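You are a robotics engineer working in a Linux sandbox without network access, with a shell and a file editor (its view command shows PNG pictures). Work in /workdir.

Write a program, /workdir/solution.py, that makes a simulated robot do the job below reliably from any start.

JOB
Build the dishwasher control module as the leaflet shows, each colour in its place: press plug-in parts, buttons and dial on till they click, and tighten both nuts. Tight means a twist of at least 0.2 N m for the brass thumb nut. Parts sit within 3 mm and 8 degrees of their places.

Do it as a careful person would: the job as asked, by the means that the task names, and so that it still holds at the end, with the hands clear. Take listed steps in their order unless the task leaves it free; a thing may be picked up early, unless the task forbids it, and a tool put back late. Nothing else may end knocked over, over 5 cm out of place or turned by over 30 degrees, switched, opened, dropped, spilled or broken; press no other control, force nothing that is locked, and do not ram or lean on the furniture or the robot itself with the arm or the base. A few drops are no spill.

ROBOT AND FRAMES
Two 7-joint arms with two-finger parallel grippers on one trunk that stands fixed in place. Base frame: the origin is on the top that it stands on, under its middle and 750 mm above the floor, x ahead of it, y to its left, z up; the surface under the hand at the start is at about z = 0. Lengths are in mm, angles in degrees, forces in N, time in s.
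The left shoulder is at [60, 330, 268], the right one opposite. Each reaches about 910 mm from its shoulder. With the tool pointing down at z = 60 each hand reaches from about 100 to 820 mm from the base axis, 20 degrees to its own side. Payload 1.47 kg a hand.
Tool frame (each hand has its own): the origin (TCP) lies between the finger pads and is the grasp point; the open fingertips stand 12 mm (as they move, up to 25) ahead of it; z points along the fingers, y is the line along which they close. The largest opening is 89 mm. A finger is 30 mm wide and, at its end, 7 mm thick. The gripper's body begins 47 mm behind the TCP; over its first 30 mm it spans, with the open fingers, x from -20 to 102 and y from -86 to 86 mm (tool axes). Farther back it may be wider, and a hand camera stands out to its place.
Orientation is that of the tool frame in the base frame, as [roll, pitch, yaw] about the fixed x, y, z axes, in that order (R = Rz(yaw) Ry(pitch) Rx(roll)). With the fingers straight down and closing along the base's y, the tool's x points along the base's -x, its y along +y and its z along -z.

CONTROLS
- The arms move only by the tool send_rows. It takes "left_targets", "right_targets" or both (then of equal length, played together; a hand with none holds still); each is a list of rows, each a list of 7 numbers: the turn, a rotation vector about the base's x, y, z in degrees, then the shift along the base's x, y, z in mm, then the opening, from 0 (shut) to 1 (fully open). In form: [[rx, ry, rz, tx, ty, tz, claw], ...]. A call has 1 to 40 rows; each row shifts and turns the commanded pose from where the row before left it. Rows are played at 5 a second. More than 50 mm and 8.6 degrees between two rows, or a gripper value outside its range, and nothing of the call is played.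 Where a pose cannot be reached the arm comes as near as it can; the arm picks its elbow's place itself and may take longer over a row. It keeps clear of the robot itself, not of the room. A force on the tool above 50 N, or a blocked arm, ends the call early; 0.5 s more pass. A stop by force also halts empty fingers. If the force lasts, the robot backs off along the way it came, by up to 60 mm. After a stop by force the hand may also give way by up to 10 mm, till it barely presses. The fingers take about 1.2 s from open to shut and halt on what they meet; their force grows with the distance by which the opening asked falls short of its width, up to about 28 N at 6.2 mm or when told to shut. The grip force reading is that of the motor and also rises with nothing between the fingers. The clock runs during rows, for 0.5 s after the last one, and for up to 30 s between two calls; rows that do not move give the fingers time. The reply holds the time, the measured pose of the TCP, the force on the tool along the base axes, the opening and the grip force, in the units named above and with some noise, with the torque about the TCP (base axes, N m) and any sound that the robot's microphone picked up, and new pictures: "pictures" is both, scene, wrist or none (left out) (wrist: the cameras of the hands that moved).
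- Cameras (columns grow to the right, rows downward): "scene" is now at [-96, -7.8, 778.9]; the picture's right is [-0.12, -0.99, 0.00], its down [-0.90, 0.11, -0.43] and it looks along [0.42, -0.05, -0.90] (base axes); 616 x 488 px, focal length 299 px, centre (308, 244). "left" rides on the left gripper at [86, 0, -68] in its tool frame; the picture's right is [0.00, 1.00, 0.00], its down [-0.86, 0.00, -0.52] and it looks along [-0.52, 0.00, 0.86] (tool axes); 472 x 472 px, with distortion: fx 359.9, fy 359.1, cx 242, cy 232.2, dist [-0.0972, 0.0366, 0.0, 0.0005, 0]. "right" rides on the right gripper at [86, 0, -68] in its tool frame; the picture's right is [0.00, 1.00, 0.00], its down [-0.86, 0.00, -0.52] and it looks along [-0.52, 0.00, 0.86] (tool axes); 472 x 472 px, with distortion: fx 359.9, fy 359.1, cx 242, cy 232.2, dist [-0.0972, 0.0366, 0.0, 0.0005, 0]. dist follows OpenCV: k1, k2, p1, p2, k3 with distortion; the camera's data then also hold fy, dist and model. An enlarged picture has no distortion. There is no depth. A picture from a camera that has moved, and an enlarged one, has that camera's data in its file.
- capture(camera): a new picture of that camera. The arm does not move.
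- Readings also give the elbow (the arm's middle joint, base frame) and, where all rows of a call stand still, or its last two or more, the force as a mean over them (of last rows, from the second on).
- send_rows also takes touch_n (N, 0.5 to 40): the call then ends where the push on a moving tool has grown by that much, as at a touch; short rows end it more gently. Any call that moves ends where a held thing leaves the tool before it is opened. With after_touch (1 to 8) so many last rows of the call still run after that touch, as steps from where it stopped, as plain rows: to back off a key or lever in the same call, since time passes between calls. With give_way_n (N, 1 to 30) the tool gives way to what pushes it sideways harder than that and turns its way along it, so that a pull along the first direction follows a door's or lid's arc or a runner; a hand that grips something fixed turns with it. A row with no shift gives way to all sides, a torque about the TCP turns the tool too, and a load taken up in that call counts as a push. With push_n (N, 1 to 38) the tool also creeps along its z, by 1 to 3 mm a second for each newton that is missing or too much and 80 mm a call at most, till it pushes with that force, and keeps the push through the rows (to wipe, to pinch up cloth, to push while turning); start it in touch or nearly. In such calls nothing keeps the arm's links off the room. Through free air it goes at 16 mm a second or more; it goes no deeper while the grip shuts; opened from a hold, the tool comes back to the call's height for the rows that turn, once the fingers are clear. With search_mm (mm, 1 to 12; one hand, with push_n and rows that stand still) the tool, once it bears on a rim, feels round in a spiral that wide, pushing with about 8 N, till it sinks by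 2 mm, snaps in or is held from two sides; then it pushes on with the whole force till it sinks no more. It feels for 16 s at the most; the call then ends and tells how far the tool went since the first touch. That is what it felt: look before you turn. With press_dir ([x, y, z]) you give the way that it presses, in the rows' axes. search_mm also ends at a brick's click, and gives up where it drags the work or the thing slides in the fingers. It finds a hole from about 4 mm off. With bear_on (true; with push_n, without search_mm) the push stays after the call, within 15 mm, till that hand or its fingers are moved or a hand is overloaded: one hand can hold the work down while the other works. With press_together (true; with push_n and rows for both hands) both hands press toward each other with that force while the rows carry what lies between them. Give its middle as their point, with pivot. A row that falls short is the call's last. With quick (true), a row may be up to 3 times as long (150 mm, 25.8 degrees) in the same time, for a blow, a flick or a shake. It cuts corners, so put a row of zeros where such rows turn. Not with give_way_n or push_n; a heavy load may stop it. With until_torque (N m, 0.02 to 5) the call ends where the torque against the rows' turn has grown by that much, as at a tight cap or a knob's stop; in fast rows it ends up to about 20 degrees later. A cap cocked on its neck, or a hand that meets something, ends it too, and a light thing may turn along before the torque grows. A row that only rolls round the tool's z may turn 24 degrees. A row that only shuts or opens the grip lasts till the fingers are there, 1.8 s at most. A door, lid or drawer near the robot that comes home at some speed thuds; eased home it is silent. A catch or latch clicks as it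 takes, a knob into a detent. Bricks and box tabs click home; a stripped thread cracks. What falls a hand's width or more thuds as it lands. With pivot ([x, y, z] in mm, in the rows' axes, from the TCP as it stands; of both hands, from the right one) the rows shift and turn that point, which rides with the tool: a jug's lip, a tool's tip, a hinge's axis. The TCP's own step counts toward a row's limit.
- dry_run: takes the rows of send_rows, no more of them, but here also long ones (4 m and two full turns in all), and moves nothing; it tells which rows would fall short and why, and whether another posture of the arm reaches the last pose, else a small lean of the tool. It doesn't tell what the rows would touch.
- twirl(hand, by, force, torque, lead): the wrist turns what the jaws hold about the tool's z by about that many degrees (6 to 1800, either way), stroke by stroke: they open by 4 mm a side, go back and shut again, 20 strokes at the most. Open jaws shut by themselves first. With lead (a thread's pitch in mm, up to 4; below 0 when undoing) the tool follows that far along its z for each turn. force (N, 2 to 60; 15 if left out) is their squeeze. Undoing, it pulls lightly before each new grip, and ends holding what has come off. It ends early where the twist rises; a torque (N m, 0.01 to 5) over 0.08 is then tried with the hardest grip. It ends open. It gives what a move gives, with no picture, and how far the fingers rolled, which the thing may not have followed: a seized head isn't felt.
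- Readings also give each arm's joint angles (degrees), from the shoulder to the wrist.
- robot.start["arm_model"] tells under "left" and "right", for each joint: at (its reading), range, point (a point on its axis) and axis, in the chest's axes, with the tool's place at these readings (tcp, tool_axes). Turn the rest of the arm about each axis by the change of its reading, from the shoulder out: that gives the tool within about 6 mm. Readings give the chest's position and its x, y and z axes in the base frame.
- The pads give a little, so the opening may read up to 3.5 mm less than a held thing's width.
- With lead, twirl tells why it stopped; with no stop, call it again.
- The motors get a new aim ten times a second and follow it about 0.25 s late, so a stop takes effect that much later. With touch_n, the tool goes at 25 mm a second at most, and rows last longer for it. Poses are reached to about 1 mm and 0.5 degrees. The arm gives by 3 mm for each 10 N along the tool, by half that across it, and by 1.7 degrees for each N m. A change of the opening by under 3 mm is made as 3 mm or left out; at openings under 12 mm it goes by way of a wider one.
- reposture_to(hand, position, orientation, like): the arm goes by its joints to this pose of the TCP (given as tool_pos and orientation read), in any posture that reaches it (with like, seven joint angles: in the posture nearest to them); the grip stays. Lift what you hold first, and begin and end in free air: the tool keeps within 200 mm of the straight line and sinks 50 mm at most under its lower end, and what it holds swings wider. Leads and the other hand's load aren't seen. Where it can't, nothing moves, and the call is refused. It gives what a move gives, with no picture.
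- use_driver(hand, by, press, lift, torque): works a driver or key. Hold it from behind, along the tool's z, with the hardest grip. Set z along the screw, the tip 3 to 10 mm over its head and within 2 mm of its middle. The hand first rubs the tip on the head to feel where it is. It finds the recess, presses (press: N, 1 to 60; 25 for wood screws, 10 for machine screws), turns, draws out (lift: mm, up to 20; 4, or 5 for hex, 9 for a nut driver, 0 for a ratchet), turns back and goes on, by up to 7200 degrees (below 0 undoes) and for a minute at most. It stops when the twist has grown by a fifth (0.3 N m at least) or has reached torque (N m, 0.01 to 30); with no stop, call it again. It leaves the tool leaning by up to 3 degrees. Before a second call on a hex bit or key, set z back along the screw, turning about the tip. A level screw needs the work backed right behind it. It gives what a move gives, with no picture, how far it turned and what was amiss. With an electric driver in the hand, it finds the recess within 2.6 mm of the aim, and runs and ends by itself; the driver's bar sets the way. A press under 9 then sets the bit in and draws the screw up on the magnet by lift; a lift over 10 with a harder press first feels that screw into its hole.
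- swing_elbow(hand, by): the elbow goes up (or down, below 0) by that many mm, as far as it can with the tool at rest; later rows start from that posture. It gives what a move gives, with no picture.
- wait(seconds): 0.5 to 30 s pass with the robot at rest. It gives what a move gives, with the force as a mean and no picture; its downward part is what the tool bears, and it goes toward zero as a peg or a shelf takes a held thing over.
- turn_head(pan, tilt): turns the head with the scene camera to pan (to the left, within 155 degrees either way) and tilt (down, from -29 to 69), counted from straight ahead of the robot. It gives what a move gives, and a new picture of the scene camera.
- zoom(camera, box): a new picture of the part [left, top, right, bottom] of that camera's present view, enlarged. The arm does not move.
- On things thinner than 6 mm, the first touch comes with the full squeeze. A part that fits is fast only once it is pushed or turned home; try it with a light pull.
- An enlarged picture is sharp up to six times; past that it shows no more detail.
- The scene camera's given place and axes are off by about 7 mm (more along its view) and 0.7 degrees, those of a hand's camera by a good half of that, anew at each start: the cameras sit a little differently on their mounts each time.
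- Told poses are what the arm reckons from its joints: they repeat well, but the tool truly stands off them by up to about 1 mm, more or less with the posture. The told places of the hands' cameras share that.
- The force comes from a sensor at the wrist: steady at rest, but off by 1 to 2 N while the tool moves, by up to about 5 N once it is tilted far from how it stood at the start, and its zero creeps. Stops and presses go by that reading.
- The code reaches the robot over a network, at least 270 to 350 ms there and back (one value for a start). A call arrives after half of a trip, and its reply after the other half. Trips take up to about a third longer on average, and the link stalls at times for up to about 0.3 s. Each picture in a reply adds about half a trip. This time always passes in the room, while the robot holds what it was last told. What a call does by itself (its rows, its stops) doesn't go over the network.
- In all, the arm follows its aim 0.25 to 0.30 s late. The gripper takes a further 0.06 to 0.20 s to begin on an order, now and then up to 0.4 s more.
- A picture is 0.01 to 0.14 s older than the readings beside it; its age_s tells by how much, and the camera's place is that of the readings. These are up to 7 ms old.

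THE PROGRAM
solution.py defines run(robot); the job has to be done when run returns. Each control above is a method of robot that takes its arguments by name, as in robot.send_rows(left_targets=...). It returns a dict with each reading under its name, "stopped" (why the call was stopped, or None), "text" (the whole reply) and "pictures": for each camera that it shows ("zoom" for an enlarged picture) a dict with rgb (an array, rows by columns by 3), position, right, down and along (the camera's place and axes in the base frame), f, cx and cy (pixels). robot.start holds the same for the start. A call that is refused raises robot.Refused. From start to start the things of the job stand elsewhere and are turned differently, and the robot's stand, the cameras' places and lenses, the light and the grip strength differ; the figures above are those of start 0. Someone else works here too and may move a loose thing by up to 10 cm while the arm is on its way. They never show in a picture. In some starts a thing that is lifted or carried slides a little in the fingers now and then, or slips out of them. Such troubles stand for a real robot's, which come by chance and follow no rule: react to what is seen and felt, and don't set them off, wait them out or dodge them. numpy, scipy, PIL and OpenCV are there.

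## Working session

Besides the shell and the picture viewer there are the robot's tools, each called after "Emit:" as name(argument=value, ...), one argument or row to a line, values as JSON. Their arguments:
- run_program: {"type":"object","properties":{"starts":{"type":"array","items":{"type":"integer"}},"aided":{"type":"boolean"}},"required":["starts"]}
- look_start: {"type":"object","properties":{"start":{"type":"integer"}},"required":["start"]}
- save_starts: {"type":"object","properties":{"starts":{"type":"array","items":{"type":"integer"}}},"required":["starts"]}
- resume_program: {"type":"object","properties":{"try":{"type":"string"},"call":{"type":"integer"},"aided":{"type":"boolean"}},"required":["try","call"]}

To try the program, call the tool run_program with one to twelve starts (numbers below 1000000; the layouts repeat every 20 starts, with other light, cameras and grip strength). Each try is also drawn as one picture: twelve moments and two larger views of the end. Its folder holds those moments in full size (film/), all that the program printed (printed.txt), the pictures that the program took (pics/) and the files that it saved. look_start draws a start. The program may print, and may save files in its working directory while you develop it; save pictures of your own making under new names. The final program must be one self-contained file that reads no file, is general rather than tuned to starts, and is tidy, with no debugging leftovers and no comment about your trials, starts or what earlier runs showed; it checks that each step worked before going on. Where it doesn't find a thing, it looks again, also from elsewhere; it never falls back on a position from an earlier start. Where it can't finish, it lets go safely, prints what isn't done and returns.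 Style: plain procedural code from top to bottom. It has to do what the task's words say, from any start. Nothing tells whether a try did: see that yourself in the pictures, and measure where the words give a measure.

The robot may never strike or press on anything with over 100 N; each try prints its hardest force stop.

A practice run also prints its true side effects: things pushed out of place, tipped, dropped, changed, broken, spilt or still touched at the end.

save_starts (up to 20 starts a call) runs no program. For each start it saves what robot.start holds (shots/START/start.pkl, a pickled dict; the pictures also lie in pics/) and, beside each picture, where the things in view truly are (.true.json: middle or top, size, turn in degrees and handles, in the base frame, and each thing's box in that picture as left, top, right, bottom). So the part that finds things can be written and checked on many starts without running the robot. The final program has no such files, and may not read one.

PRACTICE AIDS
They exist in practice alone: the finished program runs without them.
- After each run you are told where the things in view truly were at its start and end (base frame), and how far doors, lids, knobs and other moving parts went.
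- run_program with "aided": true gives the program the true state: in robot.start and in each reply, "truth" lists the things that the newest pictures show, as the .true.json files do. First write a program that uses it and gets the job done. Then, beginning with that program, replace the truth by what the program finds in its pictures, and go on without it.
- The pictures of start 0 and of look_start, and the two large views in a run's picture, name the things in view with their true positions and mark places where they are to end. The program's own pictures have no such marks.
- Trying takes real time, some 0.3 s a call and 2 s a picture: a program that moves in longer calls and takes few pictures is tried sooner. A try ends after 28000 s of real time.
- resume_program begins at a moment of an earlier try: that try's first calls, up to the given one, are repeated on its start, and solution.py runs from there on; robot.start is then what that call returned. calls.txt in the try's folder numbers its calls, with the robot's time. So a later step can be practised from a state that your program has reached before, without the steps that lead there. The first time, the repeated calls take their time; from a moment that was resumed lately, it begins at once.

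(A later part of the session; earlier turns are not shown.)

```bash
cd /workdir; ls dev dev/sol; wc -l dev/sol/*; cat dev/build.py
```

```text
dev:
allt.py
base.py
build.py
cache
common0.py
e1.py
e10.py
e2.py
e3.py
e30.py
e31.py
e32.py
e33.py
e34.py
e35.py
e36.py
e37.py
e38.py
e39.py
e4.py
e40.py
e5.py
e6.py
e7.py
e8.py
e9.py
ed.py
fb.py
fh.py
fh2.py
fitlib.py
ld.py
lg.sh
mock.py
mounts.pkl
off.py
pb.pkl
pf.pkl
ph.pkl
ph2.pkl
resume.py
s1.png
s2.png
sh.py
sheet.py
sol
sol_017
sol_018
sol_020
sol_021
sol_022
sol_023
t1.py
t10.py
t11.py
t2.py
t20.py
t21.py
t21_0.pkl
t21_1.pkl
t21b.py
t22.py
t23.py
t3.py
t30.py
t31.py
t32.py
t33.py
t34.py
t35.py
t36.py
t37.py
t38.py
t39.py
t4.py
t40.py
t41.py
t42.py
t43.py
t5.py
t6.py
t7.py
t8.py
t9.py
tr.py

dev/sol:
a_model.py
b_vision.py
c_search.py
d_reach.py
e_move.py
f_stock.py
g_handle.py
h_fit.py
i_run.py
z_debug.py
   276 dev/sol/a_model.py
   258 dev/sol/b_vision.py
   323 dev/sol/c_search.py
   189 dev/sol/d_reach.py
   196 dev/sol/e_move.py
   211 dev/sol/f_stock.py
   285 dev/sol/g_handle.py
   255 dev/sol/h_fit.py
    83 dev/sol/i_run.py
   139 dev/sol/z_debug.py
  2215 total
import glob,sys
src='\n\n'.join(open(f).read() for f in sorted(glob.glob('/workdir/dev/sol/[a-y]_*.py')))
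if 'final' not in sys.argv:
    src+=open('/workdir/dev/sol/z_debug.py').read()+''.join(a+'\n' for a in sys.argv[1:])
open('/workdir/solution.py','w').write(src)
print(len(src.splitlines()),'lines; longest',max(map(len,src.split('# ---- dev only')[0].splitlines())))
```

```bash
cd /workdir; cat dev/sol/a_model*
```

```text
"""Builds the dishwasher control module in the order of its leaflet.

Things are found with the hand cameras by fitting their edges. Lengths are in mm, angles in
degrees, and a pose is a 4 x 4 matrix in the base frame.
"""
from collections import Counter
from functools import lru_cache
from itertools import islice, product

import cv2
import numpy as np
from scipy.spatial.transform import Rotation


# ---------------------------------------------------------------------------------------------
# The kit
# ---------------------------------------------------------------------------------------------

def box(x, y, width, depth, low, high):
    """An upright block; with low equal to high, a flat rectangular mark."""
    return x, y, width, depth, low, high, False


def disc(x, y, radius, low, high):
    """An upright cylinder; with low equal to high, a flat round mark."""
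    return x, y, 2 * radius, 2 * radius, low, high, True


# Small parts about their middles. "marked" is the end (1 top, -1 bottom) that bears a mark or a
# hole, "bare" is how much of the lower end the fingers leave free.
PARTS = {
    "relay": dict(size=(20, 16, 22), marked=1, bare=8, solids=[box(0, 0, 19.7, 15.7, -10.8, 10.8)]),
    "fuse": dict(size=(12, 12, 18), marked=0, bare=8,
                 solids=[disc(0, 0, 6, -7.6, 8.3), disc(0, 0, 6, -6, -6), disc(0, 0, 5, -9, -7.6),
                         disc(0, 0, 3, 9.2, 9.2)]),
    "buzzer": dict(size=(18, 18, 17), marked=1, bare=8, solids=[disc(0, 0, 9, -8.2, 8.2)]),
    "display": dict(size=(46, 20, 22), marked=0, bare=8,
                    solids=[box(0, 0, 45.7, 19.7, -10.8, 10.8), box(0, 0, 42, 16, 11, 11)]),
    "plug": dict(size=(14, 12, 18), marked=1, bare=8, solids=[box(0, 0, 13.8, 11.8, -8.9, 8.9)]),
    "nut": dict(size=(26, 26, 15), marked=0, bare=3,
                solids=[disc(0, 0, 12.7, -2.5, 6.7), disc(0, 0, 3.2, 7.5, 7.5), disc(0, 0, 8, -7.5, -2.5)]),
    "cap": dict(size=(18, 18, 13), marked=-1, bare=3, solids=[disc(0, 0, 9, -6.2, 5.8)]),
    "dial": dict(size=(28, 28, 18), marked=-1, bare=3, solids=[disc(0, 0, 13.8, -8.7, 8.2)]),
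}

# The leaflet's steps: a part's name, and where its foot is to stand in the housing's frame.
PLUG_INS = [("relay", -72, 42, 22), ("relay", -38, 42, 22), ("relay", -4, 42, 22),
            ("fuse", -76, 0, 22), ("fuse", -46, 0, 22), ("buzzer", 48, 0, 22), ("display", 42, -42, 22),
            ("white plug", 32, 42, 22), ("blue plug", 58, 42, 22), ("yellow plug", 84, 42, 22)]
NUTS = [("nut", -108, 10, 50), ("nut", 108, 10, 50)]
KNOBS = [("blue cap", -90, -42, 50.5), ("white cap", -62, -42, 50.5), ("red cap", -34, -42, 50.5),
         ("green cap", -6, -42, 50.5), ("dial", 92, -42, 50.5)]
STEPS = [("board", 0, 0, 18), *PLUG_INS, ("fascia", 0, 0, 24), *NUTS, *KNOBS]

# Colour ranges: hue (degrees), saturation, brightness (0 to 255).
COLOURS = {
    "relay": ((8, 46), (.28, 1), (70, 255)), "fuse": ((-12, 27), (.28, 1), (35, 255)),
    "buzzer": ((-180, 180), (0, .5), (0, 120)), "display": ((-180, 180), (0, .3), (95, 255)),
    "nut": ((23, 65), (.3, 1), (50, 255)), "dial": ((-180, 180), (0, .37), (45, 255)),
    "white": ((-180, 180), (0, .28), (106, 255)), "blue": ((-170, -115), (.29, 1), (50, 255)),
    "yellow": ((35, 75), (.38, 1), (80, 255)), "red": ((-18, 16), (.42, 1), (60, 255)),
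    "green": ((95, 170), (.3, 1), (45, 255)),
}


def socket(name, x, y):
    width, depth, _ = PARTS[name.split()[-1]]["size"]
    is_round = width == depth
    return [(x, y, width + 5.4 + .6 * is_round, depth + 5.4 + .6 * is_round, 2, 10, is_round)]


# Large things about the middles of their undersides. Those that are carried have a "grip": where
# the fingertips go, with the heading of the camera beside them and the width between them.
STUDS = [(x, y) for _, x, y, _ in NUTS]
STEMS = [(x, y) for _, x, y, _ in KNOBS]
STUD_SOLIDS = [disc(x, y, 7, 6, 18) for x, y in STUDS] + [disc(x, y, 3, 18, 58) for x, y in STUDS]
LARGE = {
    "housing": dict(size=(280, 160), solids=(
        [box(0, 0, 280, 160, 0, 6)]
        + [box(0, y, 264, 2.8, 6, 24) for y in (-70.6, 70.6)]
        + [box(x, 0, 2.8, 144, 6, 24) for x in (-130.6, 130.6)]
        + [box(0, y, 200, 4, 6, 18) for y in (-42, 0, 42)] + STUD_SOLIDS)),
    "board": dict(size=(240, 120), grip=(0, 0, 10), heading=90, width=34, solids=(
        [box(0, 0, 240, 120, 0, 2), box(0, 0, 34, 20, 2, 25), box(0, 0, 18, 28, 2, 21)]
        + [solid for name, x, y, _ in PLUG_INS for solid in socket(name, x, y)]
        + [disc(x, y, 3.5, 2, 2) for x, y in STUDS] + [disc(80, y, 3.5, 2, 12) for y in (6, -8)]
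        + [box(x, y, 12, 12, 2, 6.7) for x, y in STEMS] + [disc(x, y, 5, 6.7, 31.5) for x, y in STEMS]
        + [disc(x, y, 3, 31.5, 42 if x > 0 else 39) for x, y in STEMS])),
    "fascia": dict(size=(264, 144), grip=(0, 8, 29), heading=0, width=12, solids=(
        [box(0, 0, 264, 144, 0, 26), box(0, 8, 95.5, 11.6, 34, 41), box(42, -42, 44, 18, 26, 26)]
        + [disc(x, y, 3.5, 26, 26) for x, y in STUDS] + [disc(x, y, 6.4, 26, 26) for x, y in STEMS])),
    "tray": dict(size=(280, 250), solids=(
        [box(0, 0, 280, 250, 0, 8)]
        + [box(0, y, 280, 5, 8, 11) for y in (-122.5, 122.5)]
        + [box(x, 0, 5, 250, 8, 11) for x in (-137.5, 137.5)])),
}
TRAY_TOP = 8
TRAY_RIM = 11
THREAD_PITCH = 1.0
THREAD_LENGTH = 6.0

# ---------------------------------------------------------------------------------------------
# The robot, and what the program knows as it goes
# ---------------------------------------------------------------------------------------------

HANDS = ("left", "right")
FULL_OPENING = 88.7
CAMERA_PLACE = np.array([86.4, 0, -67.5])
CAMERA_AXES = np.array([[0, 1, 0], [-.857, 0, -.5153], [-.5153, 0, .857]]).T

STATE = {}


class Setback(Exception):
    """A step went wrong in a way that looking again and retrying may mend."""


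# ---------------------------------------------------------------------------------------------
# Geometry
# ---------------------------------------------------------------------------------------------

UP = np.array([0, 0, 1.])


def turn(axis, angle):
    pose = np.eye(4)
    pose[:3, :3] = Rotation.from_euler(axis, angle, degrees=True).as_matrix()
    return pose


def shift(x, y, z):
    pose = np.eye(4)
    pose[:3, 3] = x, y, z
    return pose


def inverse(pose):
    return np.linalg.inv(pose)


def carry(pose, points):
    return np.asarray(points, float) @ pose[:3, :3].T + pose[:3, 3]


def nudged(pose, step, axes):
    """The pose shifted by step[:3] and turned about its own origin by step[3:], along these axes."""
    moved = pose.copy()
    moved[:3, :3] = Rotation.from_rotvec(axes @ step[3:], degrees=True).as_matrix() @ pose[:3, :3]
    moved[:3, 3] += axes @ step[:3]
    return moved


def wrap(angle):
    return (angle + 180) % 360 - 180


def heading(vector):
    return np.degrees(np.arctan2(vector[1], vector[0]))


def lean_of(pose):
    """The angle between a thing's own z and the vertical."""
    return np.degrees(np.arccos(np.clip(pose[2, 2], -1, 1)))


def raised(pose, height):
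    return shift(0, 0, height) @ pose


def turn_between(pose, goal):
    """The rotation vector that turns a pose into the goal, or rows of them."""
    rotation = goal[..., :3, :3] @ np.swapaxes(pose[..., :3, :3], -1, -2)
    return Rotation.from_matrix(rotation).as_rotvec(degrees=True)


def laid_flat(pose, z):
    return shift(*pose[:2, 3], z) @ turn("z", heading(pose[:3, 0]))


def apart(pose, other):
    return np.linalg.norm(pose[:3, 3] - other[:3, 3])


def alike(pose, other, distance, angle):
    return apart(pose, other) < distance and np.linalg.norm(turn_between(pose, other)) < angle


def pointing(azimuth, tilt=0):
    """The tool's attitude: fingers down, camera toward the azimuth, camera side raised by the tilt."""
    return turn("z", azimuth) @ turn("y", -tilt) @ turn("x", 180)


def azimuth_of(tool):
    return heading(tool[:3, 1]) + 90


def tilt_of(tool):
    return np.degrees(np.arctan2(tool[2, 0], -tool[2, 2]))


def tip_length(opening):
    """How far the fingertips stand ahead of the TCP."""
    return 25.4 - 9.5 * ((opening - 18) / 70.7) ** 2


def spec_of(name):
    """What is known of a kind of thing; the "unit" is the housing with all that has been fitted."""
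    if name == "unit":
        return STATE["built"]
    return LARGE[name] if name in LARGE else PARTS[name.split()[-1]]


def is_small(name):
    return name.split()[-1] in PARTS


def is_round(name):
    return spec_of(name)["solids"][0][6]


def extent(name, pose, direction):
    """How long a small part is in this direction."""
    size, along = spec_of(name)["size"], np.abs(np.asarray(direction) @ pose[:3, :3])
    return size[0] * np.hypot(*along[:2]) + size[2] * along[2] if is_round(name) else along @ size


def make_shape(solids, spacing):
    """Points and tangents along all edges of the solids."""
    points, tangents = [], []
    for x, y, width, depth, low, high, rounded in solids:
        ends = []
        corners = [(x + a * width / 2, y + b * depth / 2) for a, b in ((-1, -1), (1, -1), (1, 1), (-1, 1))]
        for z in {low, high}:
            if rounded:
                angles = np.linspace(0, 2 * np.pi, max(8, int(np.pi * width / spacing)), endpoint=False)
                cos, sin = np.cos(angles), np.sin(angles)
                points += list(np.c_[x + width / 2 * cos, y + width / 2 * sin, z + 0 * cos])
                tangents += list(np.c_[-sin, cos, 0 * cos])
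            else:
                ends += [((*corners[k - 1], z), (*corners[k], z)) for k in range(4)]
        if not rounded:
            ends += [((*corner, low), (*corner, high)) for corner in corners]
        for start, end in np.array(ends, float):
            length = np.linalg.norm(end - start)
            count = int(length / spacing) if length > 4.5 else 0
            points += [start + (end - start) * (k + 1) / (count + 1) for k in range(count)]
            tangents += [(end - start) / max(length, 1)] * count
    return dict(solids=np.array(solids, float), points=np.array(points), tangents=np.array(tangents),
                spacing=spacing)


def shape_of(name):
    spec = spec_of(name)
    if "shape" not in spec:
        spec["shape"] = make_shape(spec["solids"], 1.5 if is_small(name) else 5)
    return spec["shape"]


def hidden(points, eye, solids):
    """Which of the points the solids hide from the eye."""
    solids = solids[solids[:, 5] > solids[:, 4]]
    ray = (eye - points)[:, None] + 1e-9
    middle = np.c_[solids[:, :2], (solids[:, 4] + solids[:, 5]) / 2]
    half = np.c_[solids[:, 2:4], solids[:, 5] - solids[:, 4]] / 2 - .1
    offset = points[:, None] - middle
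    first, second = (-half - offset) / ray, (half - offset) / ray
    enter, leave = np.minimum(first, second).max(2), np.maximum(first, second).min(2)
    a = (ray[..., :2] ** 2).sum(2)
    b = (ray[..., :2] * offset[..., :2]).sum(2)
    root = np.sqrt(np.maximum(b * b - a * ((offset[..., :2] ** 2).sum(2) - half[:, 0] ** 2), 0))
    rounded = solids[:, 6] > 0
    enter = np.where(rounded, np.maximum(enter, (-b - root) / a), enter)
    leave = np.where(rounded, np.minimum(leave, (-b + root) / a), leave)
    return (leave > np.maximum(enter, 0)).any(1)
```

```bash
cd /workdir; sed -i 's/"buzzer": ((-180, 180), (0, .5), (0, 120))/"buzzer": ((-180, 180), (0, .5), (0, 135))/' dev/sol/a_model.py; cat dev/sol/b_vision.py
```

```text
# ---------------------------------------------------------------------------------------------
# Pictures, and fitting shapes to them
# ---------------------------------------------------------------------------------------------

def tool_pose(hand):
    reading = STATE["reading"]
    return shift(*reading[hand + "_tool_pos"]) @ turn("xyz", reading[hand + "_orientation"])


def opening_of(hand):
    return STATE["reading"][hand + "_opening"]


def make_view(hand, picture):
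    """A picture with its camera, the hand that took it, and the slopes of its colours."""
    told = shift(*picture["position"])
    axes = np.column_stack([picture["right"], picture["down"], picture["along"]])
    told[:3, :3] = Rotation.from_matrix(axes).as_matrix()
    rgb = np.asarray(picture["rgb"], np.float32)
    smooth = cv2.GaussianBlur(16 * np.sqrt(rgb), (0, 0), .7 if "dist" in picture else 1.3)
    slope_u = cv2.Sobel(smooth, cv2.CV_32F, 1, 0, scale=1 / 8)
    slope_v = cv2.Sobel(smooth, cv2.CV_32F, 0, 1, scale=1 / 8)
    grain = np.percentile(np.sqrt((slope_u ** 2 + slope_v ** 2).sum(2)), 30)
    return dict(hand=hand, told=told, tool=tool_pose(hand), opening=opening_of(hand), screens=[], rgb=rgb,
                focal=np.array([picture["f"], picture.get("fy", picture["f"])]),
                centre=np.array([picture["cx"], picture["cy"]]) - .5,
                dist=np.array(picture.get("dist", np.zeros(5)), float),
                slope_u=slope_u, slope_v=slope_v, faint=.5 + 2.5 * grain, maps={})


def eye_of(view):
    return view["told"] @ STATE["mount"][view["hand"]]


def project(view, points):
    eye = eye_of(view)
    local = (np.asarray(points, float) - eye[:3, 3]) @ eye[:3, :3]
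    flat = np.clip(local[..., :2] / np.maximum(local[..., 2:], 1), -2, 2)
    square = (flat ** 2).sum(-1, keepdims=True)
    stretch = 1 + view["dist"][0] * square + view["dist"][1] * square ** 2
    return view["centre"] + view["focal"] * flat * stretch


def on_level(view, pixel, z):
    """The point at height z that this pixel shows."""
    eye = eye_of(view)
    bent = (np.asarray(pixel, float) - view["centre"]) / view["focal"]
    flat = bent
    for _ in range(5):
        square = flat @ flat
        flat = bent / (1 + view["dist"][0] * square + view["dist"][1] * square ** 2)
    ray = eye[:3, :3] @ np.r_[flat, 1]
    return eye[:3, 3] + ray * (z - eye[2, 3]) / ray[2]


def pixels_per_mm(view, point):
    eye = eye_of(view)
    return view["focal"][0] / max((point - eye[:3, 3]) @ eye[:3, 2], 50)


def sample(image, pixels):
    pixels = np.asarray(pixels, np.float32)
    grid = pixels.reshape(len(pixels), -1, 2)
    values = cv2.remap(image, grid, None, cv2.INTER_LINEAR, borderMode=cv2.BORDER_REPLICATE)
    return values.reshape(pixels.shape[:-1] + image.shape[2:])


def in_sight(view, points, border=3):
    """Which of the points lie in the picture and not behind the gripper."""
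    pixels = project(view, points)
    inside = ((pixels > border) & (pixels < len(view["rgb"]) - 1 - border)).all(1)
    half, tip = view["opening"] / 2, tip_length(view["opening"])
    gripper = [box(0, 0, 56, 190, -100, -45), *view["screens"]]
    for side in (-1, 1):
        gripper += [box(0, side * (half + 6.5), 31, 12, -20, tip + 1),
                    box(0, side * (half + 18), 40, 36, -60, tip - 34)]
    to_tool = inverse(view["tool"])
    eye = carry(to_tool, eye_of(view)[:3, 3])
    inside[inside] = ~hidden(carry(to_tool, np.asarray(points)[inside]), eye, np.array(gripper, float))
    return inside


def visible_edges(view, shape, pose):
    """The shape's edge points that the view shows, and their normals in the picture."""
    eye = carry(inverse(pose), eye_of(view)[:3, 3])
    points, tangents = [shape["points"]], [shape["tangents"]]
    for x, y, width, _, low, high, rounded in shape["solids"]:
        if rounded and high - low > 2 * shape["spacing"]:
            heights = np.arange(low + shape["spacing"], high - 1, shape["spacing"])
            toward = np.arctan2(eye[1] - y, eye[0] - x)
            spread = np.arccos(min(1, width / 2 / (np.hypot(eye[0] - x, eye[1] - y) + 1e-6)))
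            for angle in (toward - spread, toward + spread):
                foot = x + width / 2 * np.cos(angle), y + width / 2 * np.sin(angle), 0
                points.append(np.outer(heights, (0, 0, 1)) + foot)
                tangents.append(np.tile((0, 0, 1), (len(heights), 1)))
    points, tangents = np.vstack(points), np.vstack(tangents)
    seen = in_sight(view, carry(pose, points))
    seen[seen] = ~hidden(points[seen], eye, shape["solids"])
    points, tangents = points[seen], tangents[seen]
    along = project(view, carry(pose, points + .1 * tangents)) - project(view, carry(pose, points))
    return points, along[:, ::-1] * (-1, 1) / (np.linalg.norm(along, axis=1, keepdims=True) + 1e-9)


def edge_strength(view, across, along):
    """From 0 to 1: how clearly the colour changes across an edge rather than along it."""
    excess = np.maximum(np.sqrt((across ** 2).sum(-1)) - np.sqrt((along ** 2).sum(-1)), 0)
    return excess / (excess + view["faint"])


def edge_maps(view, blur):
    """Edge strength for eight directions, spread over so many pixels."""
    if blur not in view["maps"]:
        maps = []
        for angle in np.arange(8) * np.pi / 8:
            cos, sin = float(np.cos(angle)), float(np.sin(angle))
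            strength = edge_strength(view, cos * view["slope_u"] + sin * view["slope_v"],
                                     cos * view["slope_v"] - sin * view["slope_u"])
            spread = cv2.GaussianBlur(cv2.dilate(strength, np.ones((blur, blur))), (0, 0), blur / 3)
            maps.append(np.pad(spread[1:-1, 1:-1], 1, constant_values=.1))
        view["maps"][blur] = np.array(maps)
    return view["maps"][blur]


def likely_placings(view, shape, guesses, span, step, axes):
    """Slides each guess over a grid along two axes; gives the poses that meet most edges, best first."""
    line = np.arange(-span, span + step / 2, step)
    grid = np.stack(np.meshgrid(line, line), -1).reshape(-1, 2).astype(np.float32)
    maps = edge_maps(view, 1 + 2 * int(step * pixels_per_mm(view, guesses[0][:3, 3]) / 2))
    found = []
    for guess in guesses:
        points, normals = visible_edges(view, shape, guess)
        if len(points) < 20:
            continue
        every = 1 + len(points) // 300
        points, normals = carry(guess, points[::every]), normals[::every]
        pixels = project(view, points)
        drift = np.array([(project(view, points + axis) - pixels).ravel() for axis in axes], np.float32)
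        places = (pixels + .5).astype(np.float32) + (grid @ drift).reshape(len(grid), -1, 2)
        places = places.astype(int).clip(0, maps.shape[1] - 1)
        bins = np.round(np.arctan2(normals[:, 1], normals[:, 0]) / np.pi * 8).astype(int) % 8
        scores = maps[bins, places[..., 1], places[..., 0]].mean(1)
        peaks = np.flatnonzero(scores == cv2.dilate(scores.reshape(len(line), -1), np.ones((3, 3))).ravel())
        found += [(scores[k], shift(*(grid[k] @ axes)) @ guess) for k in peaks[np.argsort(-scores[peaks])][:4]]
    return [pose for _, pose in sorted(found, key=lambda entry: -entry[0])]


def match_edges(view, shape, pose, reach):
    """Pairs the shape's visible edge points with the picture's edges within reach (mm) of them."""
    points, normals = visible_edges(view, shape, pose)
    if len(points) < 20:
        return None
    scale = pixels_per_mm(view, carry(pose, points.mean(0)))
    reach = max(reach * scale, 1.5)
    offsets = np.linspace(-reach - 1, reach + 1, 2 * int(2 * reach + 2) + 1)
    pixels = project(view, carry(pose, points))
    line = pixels[:, None] + offsets[:, None] * normals[:, None]
    slope_u, slope_v = sample(view["slope_u"], line), sample(view["slope_v"], line)
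    cos, sin = normals[:, :1, None], normals[:, 1:, None]
    across, along = cos * slope_u + sin * slope_v, cos * slope_v - sin * slope_u
    steep, strength = np.linalg.norm(across, axis=2), edge_strength(view, across, along)[:, 1:-1]
    before, here, after = steep[:, :-2], steep[:, 1:-1], steep[:, 2:]
    merit = (here >= before) & (here > after)
    merit = merit * strength * np.sqrt(here) * np.exp(-(offsets[1:-1] / reach) ** 2)
    pick = np.arange(len(points)), merit.argmax(1)
    between = .5 * (before - after)[pick] / np.minimum((before - 2 * here + after)[pick], -1e-6)
    miss = offsets[1:-1][pick[1]] + between.clip(-1, 1) * (offsets[1] - offsets[0])
    return dict(points=points, normals=normals, pixels=pixels + miss[:, None] * normals, miss=miss,
                strength=strength[pick] * (merit[pick] > 0), reach=reach, scale=scale)


def edge_equations(view, pose, pairs):
    """The weighted misses of paired edges, the points, and how moving a point changes its miss."""
    points = carry(pose, pairs["points"])
    pixels = project(view, points)
    miss = ((pairs["pixels"] - pixels) * pairs["normals"]).sum(1)
    slope = np.stack([((project(view, points + .1 * axis) - pixels) * pairs["normals"]).sum(1) / .1
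                      for axis in np.eye(3)], 1)
    weight = pairs["strength"] / np.sqrt(1 + (3 * miss / pairs["reach"]) ** 2) / 2
    return miss * weight, points, slope * weight[:, None]


def motion_columns(points, slope, origin, axes):
    return np.c_[slope @ axes, np.radians(np.cross(points - origin, slope) @ axes)]


def agreement(pairs):
    """For each edge point, from 0 to 1: how clearly the picture shows it just where it belongs."""
    return pairs["strength"] * np.exp(-(pairs["miss"] / max(.6 * pairs["scale"], 1.2)) ** 2)


def fit_quality(pairs):
    return 0 if pairs is None else agreement(pairs).mean()


def all_round_quality(view, shape, pose):
    """The quality of a fit, with its weakest side counting for half."""
    pairs = match_edges(view, shape, pose, .8)
    if pairs is None:
        return 0
    bearings, agreed = heading((pairs["pixels"] - project(view, pose[:3, 3])).T), agreement(pairs)
    sides = [agreed[np.abs(wrap(bearings - bearing)) < 45] for bearing in range(0, 360, 30)]
    return (agreed.mean() + min(side.mean() for side in sides if len(side))) / 2


def evidence(view, shape, pose, quality):
    """How strongly a fit speaks for a shape: long outlines count for more."""
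    return (quality - .3) * np.sqrt(len(visible_edges(view, shape, pose)[0]))


def refine(view, shape, pose, slack, axes=np.eye(3), reaches=(1.6, 1.2, .8, .8), other_views=()):
    """Fits a nearly right pose, free by the slack in six directions; gives its quality and the pose."""
    views, slack, total = [view, *other_views], np.array(slack, float) + 1e-4, np.zeros(6)
    for reach in reaches:
        pairs = [match_edges(view, shape, pose, reach) for view in views]
        if not all(pairs):
            return 0, pose
        for _ in range(2):
            equations = [edge_equations(view, pose, pair) for view, pair in zip(views, pairs)]
            miss, points, slope = map(np.concatenate, zip(*equations))
            columns = motion_columns(points, slope, pose[:3, 3], axes)
            step = np.linalg.solve(columns.T @ columns + np.diag(slack ** -2), columns.T @ miss - total / slack ** 2)
            pose, total = nudged(pose, step, axes), total + step
    return np.mean([fit_quality(match_edges(view, shape, pose, reaches[-1])) for view in views]), pose


def best_of(fits, otherwise):
    return max(fits, key=lambda fit: fit[0], default=(0, otherwise))


def fit_flat(view, shape, guess, span, angles=(0,), step=1., slack=(9, 9, 0, 0, 0, 5), tries=3):
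    """Fits a shape that rests at a known height, within span of the guess and at one of these turns."""
    lifts = np.arange(-(slack[2] // 2), slack[2] // 2 + 1) * 2.5
    guesses = [nudged(guess, np.r_[0, 0, lift, 0, 0, angle], np.eye(3)) for angle in angles for lift in lifts]
    placings = likely_placings(view, shape, guesses, span, step, np.eye(3)[:2])[:tries]
    return best_of([refine(view, shape, pose, slack, reaches=(1.6 * step, 1.2, .8, .8)) for pose in placings], guess)


def calibrate(hand, views, shape, poses):
    """Works out how a hand's camera sits on its mount from several views of one thing."""
    pairs = [match_edges(view, shape, pose, 1.2) for view, pose in zip(views, poses)]
    pose, total = laid_flat(poses[-1], 0), np.zeros(12)
    slack = np.array([30, 30, 1e-3, 1e-3, 1e-3, 10, 2.5, 2.5, 6, .35, .35, .35])
    for round_ in range(16):
        if round_ in (10, 13):
            pairs = [match_edges(view, shape, pose, 1.) for view in views]
        normal, pull = np.diag(slack ** -2), -total / slack ** 2
        for view, pair in zip(views, pairs):
            miss, points, slope = edge_equations(view, pose, dict(pair, reach=pair["reach"] + 30 * .5 ** round_))
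            eye = eye_of(view)
            columns = np.c_[motion_columns(points, slope, pose[:3, 3], np.eye(3)),
                            -motion_columns(points, slope, eye[:3, 3], eye[:3, :3])]
            normal, pull = normal + columns.T @ columns, pull + columns.T @ miss
        step = np.linalg.solve(normal, pull)
        pose, total = nudged(pose, step[:6], np.eye(3)), total + step
        STATE["mount"][hand] = STATE["mount"][hand] @ nudged(np.eye(4), step[6:], np.eye(3))
    return min(fit_quality(match_edges(view, shape, pose, .8)) for view in views), pose
```

```bash
cd /workdir; cat dev/sol/c_search.py
```

```text
# ---------------------------------------------------------------------------------------------
# Making out the things on the bench
# ---------------------------------------------------------------------------------------------

SURE = .53
CLUTTER_LEVELS = 0, 45, 90
CELL = 2
MAP_CORNER = np.array([-100, -860])
MAP_SIZE = 460, 860
MAP_PLACES = np.indices(MAP_SIZE).transpose(1, 2, 0) * CELL + MAP_CORNER


def cells_of(points):
    """The map's rows and columns under these points."""
    cells = np.round((np.asarray(points)[..., :2] - MAP_CORNER) / CELL).astype(int)
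    return cells[..., 0].clip(0, MAP_SIZE[0] - 1), cells[..., 1].clip(0, MAP_SIZE[1] - 1)


def distances_from(place):
    return np.linalg.norm(MAP_PLACES - place[:2], axis=2)


def round_kernel(radius):
    return cv2.getStructuringElement(cv2.MORPH_ELLIPSE, (2 * round(radius / CELL) + 1,) * 2)


def grown(image, radius):
    return cv2.dilate(image.astype(np.float32), round_kernel(radius))


def depth_inside(region):
    return cv2.distanceTransform(region.astype(np.uint8), cv2.DIST_L2, 3) * CELL


def onto_map(view, image, z):
    """An image of this view as it lies on the level z, and which cells of the map it shows."""
    points = np.insert(MAP_PLACES.reshape(-1, 2), 2, z, axis=1)
    seen = in_sight(view, points).reshape(MAP_SIZE)
    values = sample(image, project(view, points).reshape(*MAP_SIZE, 2))
    return values, cv2.erode(seen.astype(np.uint8), round_kernel(8)) > 0


def peaks_of(values, spacing, least):
    """Cells whose values stand above their surroundings, the highest first."""
    cells = np.argwhere((values == cv2.dilate(values, round_kernel(spacing))) & (values > least))
    return cells[np.argsort(-values[tuple(cells.T)])]


def height_map(things):
    """A map of the tops of these things."""
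    angles = np.radians(np.arange(0, 360, 30))
    rims = np.array([(1, 1), (1, -1), (-1, 1), (-1, -1)]), np.c_[np.cos(angles), np.sin(angles)]
    hulls = [carry(thing["pose"], [(x + a * width / 2, y + b * depth / 2, z)
                                   for a, b in rims[rounded] for z in (low, high)])
             for thing in things for x, y, width, depth, low, high, rounded in spec_of(thing["name"])["solids"]]
    heights = np.zeros(MAP_SIZE, np.float32)
    for corners in sorted(hulls, key=lambda corners: corners[:, 2].max()):
        outline = np.round((corners[:, :2] - MAP_CORNER)[:, ::-1] / CELL * 16).astype(np.int32)
        cv2.fillConvexPoly(heights, cv2.convexHull(outline), corners[:, 2].max(), shift=4)
    return heights


def support_under(place):
    """The height of what a thing at this place rests on."""
    half = np.array(LARGE["tray"]["size"]) / 2
    offsets = [carry(inverse(tray["pose"]), [*place[:2], 0])[:2] for tray in STATE["trays"]]
    return TRAY_TOP if any((np.abs(offset) < half).all() for offset in offsets) else 0


def hsv_of(rgb):
    hue, saturation, brightness = np.moveaxis(cv2.cvtColor(rgb.reshape(1, -1, 3), cv2.COLOR_RGB2HSV), 2, 0)
    return [channel.reshape(rgb.shape[:-1]) for channel in (wrap(hue), saturation, brightness)]


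def has_colour(name, rgb):
    ranges = COLOURS[name.split()[0]]
    return np.all([(low <= value) & (value <= high) for value, (low, high) in zip(hsv_of(rgb), ranges)], 0)


def likeness(name, view):
    """From 0 to 1: how far each pixel has the colour of this large thing's border."""
    hue, saturation, brightness = hsv_of(view["rgb"])
    dark = (2.2 - 2.5 * brightness / np.percentile(brightness, 85)).clip(0, 1)
    if name == "board":
        return (hue > 95) & (hue < 175) & (saturation > .3)
    if name == "tray":
        return np.where((hue > 10) & (hue < 50) & (saturation > .35), 1, dark / 2)
    return dark * (saturation < .35)


def rough_places(name, views):
    """Scores and poses at which a rectangle of a large thing's size and colour stands out."""
    total, count = np.zeros((2, *MAP_SIZE), np.float32)
    for view in views:
        values, seen = onto_map(view, likeness(name, view).astype(np.float32), 25 if name == "fascia" else 10)
        total, count = total + values * seen, count + seen
    share = np.where(count > 0, total / np.maximum(count, 1), .3).astype(np.float32)
    offsets = np.indices((201, 201)).transpose(1, 2, 0) * CELL - 100 * CELL
    half, angles, scores = np.array(spec_of(name)["size"]) / 2, np.arange(0, 180, 3), []
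    for angle in angles:
        beyond = (np.abs(offsets @ turn("z", angle)[:2, :2]) - half).max(2)
        inside, around = (beyond < 0) & (beyond > -14), (beyond > 0) & (beyond < 14)
        scores.append(cv2.filter2D(share, -1, inside / inside.sum() - around / around.sum()))
    scores = np.array(scores)
    cells = [(i, j) for i, j in peaks_of(scores.max(0), 100, .25) if abs(MAP_PLACES[i, j, 1]) < 620]
    return [(scores[:, i, j].max(), shift(*MAP_PLACES[i, j], 0) @ turn("z", angles[scores[:, i, j].argmax()]))
            for i, j in cells[:3]]


def best_view(name, views, pose):
    return max(views, key=lambda view: in_sight(view, carry(pose, shape_of(name)["points"])).sum())


def fit_large(name, view, guess, span, lift=0):
    """Fits a large thing that lies flat, either way round."""
    return best_of([fit_flat(view, shape_of(name), guess @ turn("z", way), span, (-2, -1, 0, 1, 2), 1.5,
                             (9, 9, lift, 0, 0, 5), 6) for way in (0, 180)], guess)


def surety(name, view, quality, pose):
    """A fit's quality, but for the fascia, whose outline is the housing's, no more than that of its face."""
    face = make_shape(LARGE["fascia"]["solids"][1:], 3)
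    return min(quality, fit_quality(match_edges(view, face, pose, .8)) + .1) if name == "fascia" else quality


def leanings(pose, leans):
    """The pose leant by each of these angles in each of eight directions."""
    return [nudged(pose, np.r_[0, 0, 0, lean * np.cos(way), lean * np.sin(way), 0], np.eye(3))
            for lean in leans for way in np.arange(8 if lean else 1) * np.pi / 4]


def at_height(view, pose, z):
    """The pose brought to this height along its line of sight."""
    return shift(*on_level(view, project(view, pose[:3, 3]), z) - pose[:3, 3]) @ pose


def fit_fallen(view, name, place):
    """Fits a large thing that lies near this place, at any turn and maybe propped up on something."""
    shape, level, fits = shape_of(name), np.eye(3)[:2], []
    guesses = [shift(*place[:2], z) @ turn("z", angle) for z in (10, 40) for angle in range(0, 360, 3)]
    rough = []
    for pose in likely_placings(view, shape, guesses, 100, 4, level):
        if len(rough) < 4 and not any(alike(at_height(view, pose, other[2, 3]), other, 12, 5) for other in rough):
            rough.append(pose)
    for pose in rough:
        guesses = [guess for z in range(5, 70, 10) for guess in leanings(at_height(view, pose, z), (0, 7, 14, 21))]
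        fits += [refine(view, shape, start, np.full(6, 20), reaches=(4, 3, 3, 2, 2, 1.2, .8))
                 for start in likely_placings(view, shape, guesses, 10, 2, level)[:5]]
    return best_of(fits, shift(*place))


def find_large(name, views):
    """The pose of a large thing, or None."""
    guesses, fits = [guess for _, guess in rough_places(name, views)], []
    for guess in guesses:
        guess = raised(guess, 0 if name == "unit" else support_under(guess[:3, 3]))
        view = best_view(name, views, guess)
        quality, pose = fit_large(name, view, guess, 12, 2 if STATE["calibrated"] else 8)
        fits.append((surety(name, view, quality, pose), pose))
    for guess in [STATE["fallen"][name], *guesses] if name in STATE["fallen"] else []:
        if best_of(fits, None)[0] < .55:
            view = best_view(name, views, guess)
            quality, pose = fit_fallen(view, name, guess[:3, 3])
            fits.append((surety(name, view, quality, pose), pose))
    quality, pose = best_of(fits, None)
    return pose if quality > .48 else None


def enclosure(view):
    """For each pixel, the weakest of the edges that it meets within a part's width all round."""
    weakest = np.inf
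    for angle in np.radians(np.arange(0, 360, 22.5)):
        cos, sin = float(np.cos(angle)), float(np.sin(angle))
        ray = cv2.line(np.zeros((41, 41), np.uint8), (20 + round(2 * cos), 20 + round(2 * sin)),
                       (20 + round(17 * cos), 20 + round(17 * sin)), 1)
        slope = np.linalg.norm(cos * view["slope_u"] + sin * view["slope_v"], axis=2)
        weakest = np.minimum(weakest, cv2.dilate(slope, ray).clip(0))
    return np.sqrt(weakest)


def blob_scores(views):
    """A map of how clearly every view shows a small closed outline at each place."""
    closed = np.full(MAP_SIZE, np.inf, np.float32)
    for view in views:
        values, seen = onto_map(view, cv2.GaussianBlur(enclosure(view), (0, 0), 2), 14)
        view["remoteness"] = np.where(seen, distances_from(eye_of(view)[:3, 3]), np.inf)
        closed[seen] = np.minimum(closed[seen], values[seen])
    closed[np.isinf(closed)] = 0
    return cv2.GaussianBlur(closed, (0, 0), 1.5)


def clutter_maps(views, known):
    """For each level, where no view sees through to bare bench: other things, and what lies beyond."""
    clear, shown = np.zeros((len(CLUTTER_LEVELS), *MAP_SIZE), bool), np.zeros(MAP_SIZE, bool)
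    for view in views:
        slope = np.sqrt((view["slope_u"] ** 2 + view["slope_v"] ** 2).sum(2))
        values, seen = onto_map(view, slope / (1.5 + view["faint"]), 0)
        edges = cv2.dilate((values > 1).astype(np.uint8), round_kernel(5)) > 0
        _, patches = cv2.connectedComponents((seen & (known | ~edges)).astype(np.uint8), connectivity=4)
        bare, eye = np.isin(patches, patches[known & seen]) & (patches > 0), eye_of(view)[:3, 3]
        clear |= [bare[cells_of(eye[:2] + (MAP_PLACES - eye[:2]) * eye[2] / (eye[2] - z))] for z in CLUTTER_LEVELS]
        shown |= seen
    near_robot = MAP_PLACES[..., 0] < 300
    _, patches, sizes, _ = cv2.connectedComponentsWithStats((~clear[0] & (shown | ~near_robot)).astype(np.uint8))
    large = sizes[:, 2:4].max(1) * CELL > 80
    return large[patches] & (patches > 0) & ~np.logical_or.accumulate(clear)


def rest_poses(name, place):
    """The ways in which a small part can rest at this place."""
    width, depth, height = spec_of(name)["size"]
    ways = [(height, np.eye(4)), (depth, turn("x", 90))]
    if not is_round(name):
        ways.append((width, turn("y", 90)))
    if not spec_of(name)["marked"]:
        ways.append((height, turn("x", 180)))
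    return [shift(*place[:2], support_under(place) + tall / 2) @ way for tall, way in ways]


def fit_resting(view, name, rest, span):
    """Fits a small part that rests in this way, at any turn; a long one may be seen by either end."""
    spec, on_end = spec_of(name), abs(rest[2, 2]) > .7
    span, step = (span + 12, 1.5) if max(spec["size"]) > 30 else (span, 1)
    spins = on_end and is_round(name)
    angles = (0,) if spins else np.arange(0, 180 if on_end or spec["marked"] else 360, 160 / max(spec["size"]))
    return fit_flat(view, shape_of(name), rest, span, angles, step, (9, 9, .5, 1, 1, 0 if spins else 9))


def fit_leaning(view, name, pose):
    """Fits a small part that is propped up on something, near this pose."""
    guesses = [raised(guess, lean / 8) for lean in (12, 24) for guess in leanings(pose, [lean])]
    placings = likely_placings(view, shape_of(name), guesses, 6, 1, np.eye(3)[:2])[:4]
    return best_of([refine(view, shape_of(name), start, (9, 9, 2, 9, 9, 9)) for start in placings], pose)


def upper_colours(view, name, pose):
    """Colours from round the face that a part turns upward."""
    half = np.array(spec_of(name)["size"]) / 2
    up = np.abs(pose[2, :3]).argmax()
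    angles = np.radians(np.arange(0, 360, 10))
    ring = np.insert(np.c_[np.cos(angles), np.sin(angles)], up, 0, axis=1)
    if is_round(name):
        points = ring * half * (.7 if up == 2 else (.58, .58, .7))
    else:
        points = ring / np.abs(ring).max(1, keepdims=True) * (half - 1.1)
    points[:, up] = np.sign(pose[2, up]) * (half[up] - (1 if is_round(name) and up < 2 else .3))
    return sample(view["rgb"], project(view, carry(pose, points)))


def right_way_round(view, name, pose):
    """The pose with its ends changed over if the mark, or its absence, on the nearer end says so."""
    spec = spec_of(name)
    if not spec["marked"]:
        return pose
    end = 1 if carry(inverse(pose), eye_of(view)[:3, 3])[2] > 0 else -1
    grid = (np.indices((21, 21)).reshape(2, -1).T - 10) / 10 * .82
    reach = np.linalg.norm(grid, axis=1) if is_round(name) else np.abs(grid).max(1)
    points = np.c_[grid * spec["size"][:2] / 2, np.full(len(grid), spec["size"][2] / 2 * end)]
    tones = 16 * np.sqrt(sample(cv2.GaussianBlur(view["rgb"], (0, 0), 2), project(view, carry(pose, points))))
    unlike = np.linalg.norm(tones - np.median(tones[(reach > .7) & (reach < .85)], 0), axis=1)
    has_mark = np.percentile(unlike[reach < .65], 93) > 34
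    return pose if has_mark == (end == spec["marked"]) else pose @ turn("x", 180)


def lies_at(name, pose, place):
    """Whether a small part in this pose covers the place, or nearly so."""
    offset = carry(inverse(pose), [*place[:2], pose[2, 3]])
    return (np.abs(offset) < np.array(spec_of(name)["size"]) / 2 + 5).all()


def identify(view, place, names, span):
    """The part of one of these names that the view shows within span of the place, or None."""
    around = np.c_[(np.indices((17, 17)).reshape(2, -1).T - 8) * 1.5 + place[:2], np.full(289, 15)]
    colours = sample(view["rgb"], project(view, around))
    names = [name for name in names if has_colour(name, colours).sum() > 12]
    found = []
    for kind in {name.split()[-1] for name in names}:
        for rest in rest_poses(kind, place):
            pose = fit_resting(view, kind, rest, span)[1]
            if not lies_at(kind, pose, place):
                continue
            quality, colours = all_round_quality(view, shape_of(kind), pose), upper_colours(view, kind, pose)
            found += [dict(name=name, pose=pose, quality=quality, merit=evidence(view, shape_of(kind), pose, quality))
                      for name in names if name.endswith(kind) and has_colour(name, colours).mean() > .7]
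    found.sort(key=lambda thing: -thing["merit"])
    for thing in found[:2] if found and found[0]["quality"] < SURE else []:
        pose = fit_leaning(view, thing["name"], thing["pose"])[1]
        quality = all_round_quality(view, shape_of(thing["name"]), pose)
        if quality > found[0]["quality"] + .1:
            found[0] = dict(thing, pose=pose, quality=quality)
    if not found or found[0]["quality"] < .45:
        return None
    return dict(found[0], pose=right_way_round(view, found[0]["name"], found[0]["pose"]))


def colour_patches(views, name, z):
    """A map of how far the views show a part's colour round each place on this level."""
    shares = np.zeros(MAP_SIZE, np.float32)
    for view in views:
        values, seen = onto_map(view, has_colour(name, view["rgb"]).astype(np.float32), z)
        shares = np.maximum(shares, values * seen)
    return cv2.GaussianBlur(shares, (0, 0), 4 / CELL)


def fits_in_any_attitude(view, name, place):
    """Fits of a small part near this place, however it lies and at a height still unknown, the best first."""
    shape, guesses, fits = shape_of(name), [], []
    for rest in rest_poses(name, place):
        for angle in range(0, 1 if is_round(name) and abs(rest[2, 2]) > .7 else 180, 15):
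            guesses += leanings(shift(*place) @ turn("z", angle) @ shift(*-rest[:3, 3]) @ rest, (0, 14, 28, 42))
    for start in likely_placings(view, shape, guesses, 10.5, 1.5, np.eye(3)[:2])[:30]:
        pose = refine(view, shape, start, (9, 9, 1, 20, 20, 20), reaches=(2.5, 2, 1.2, .8))[1]
        quality = all_round_quality(view, shape, pose)
        if quality > .33 and has_colour(name, upper_colours(view, name, pose)).mean() > .55:
            fits.append((quality, pose))
    return sorted(fits, key=lambda fit: -fit[0])[:8]


def fit_from_two_sides(view, other, name, pose):
    """Finds how far along the one view's line of sight the other view shows a part, and fits it to both."""
    guesses = [at_height(view, pose, pose[2, 3] + z) for z in range(-20, 31, 2)]
    return best_of([refine(other, shape_of(name), start, np.full(6, 20), reaches=(2.5, 2, 1.2, .8), other_views=[view])
                    for start in likely_placings(other, shape_of(name), guesses, 1.5, 1.5, np.eye(3)[:2])[:2]], pose)
```

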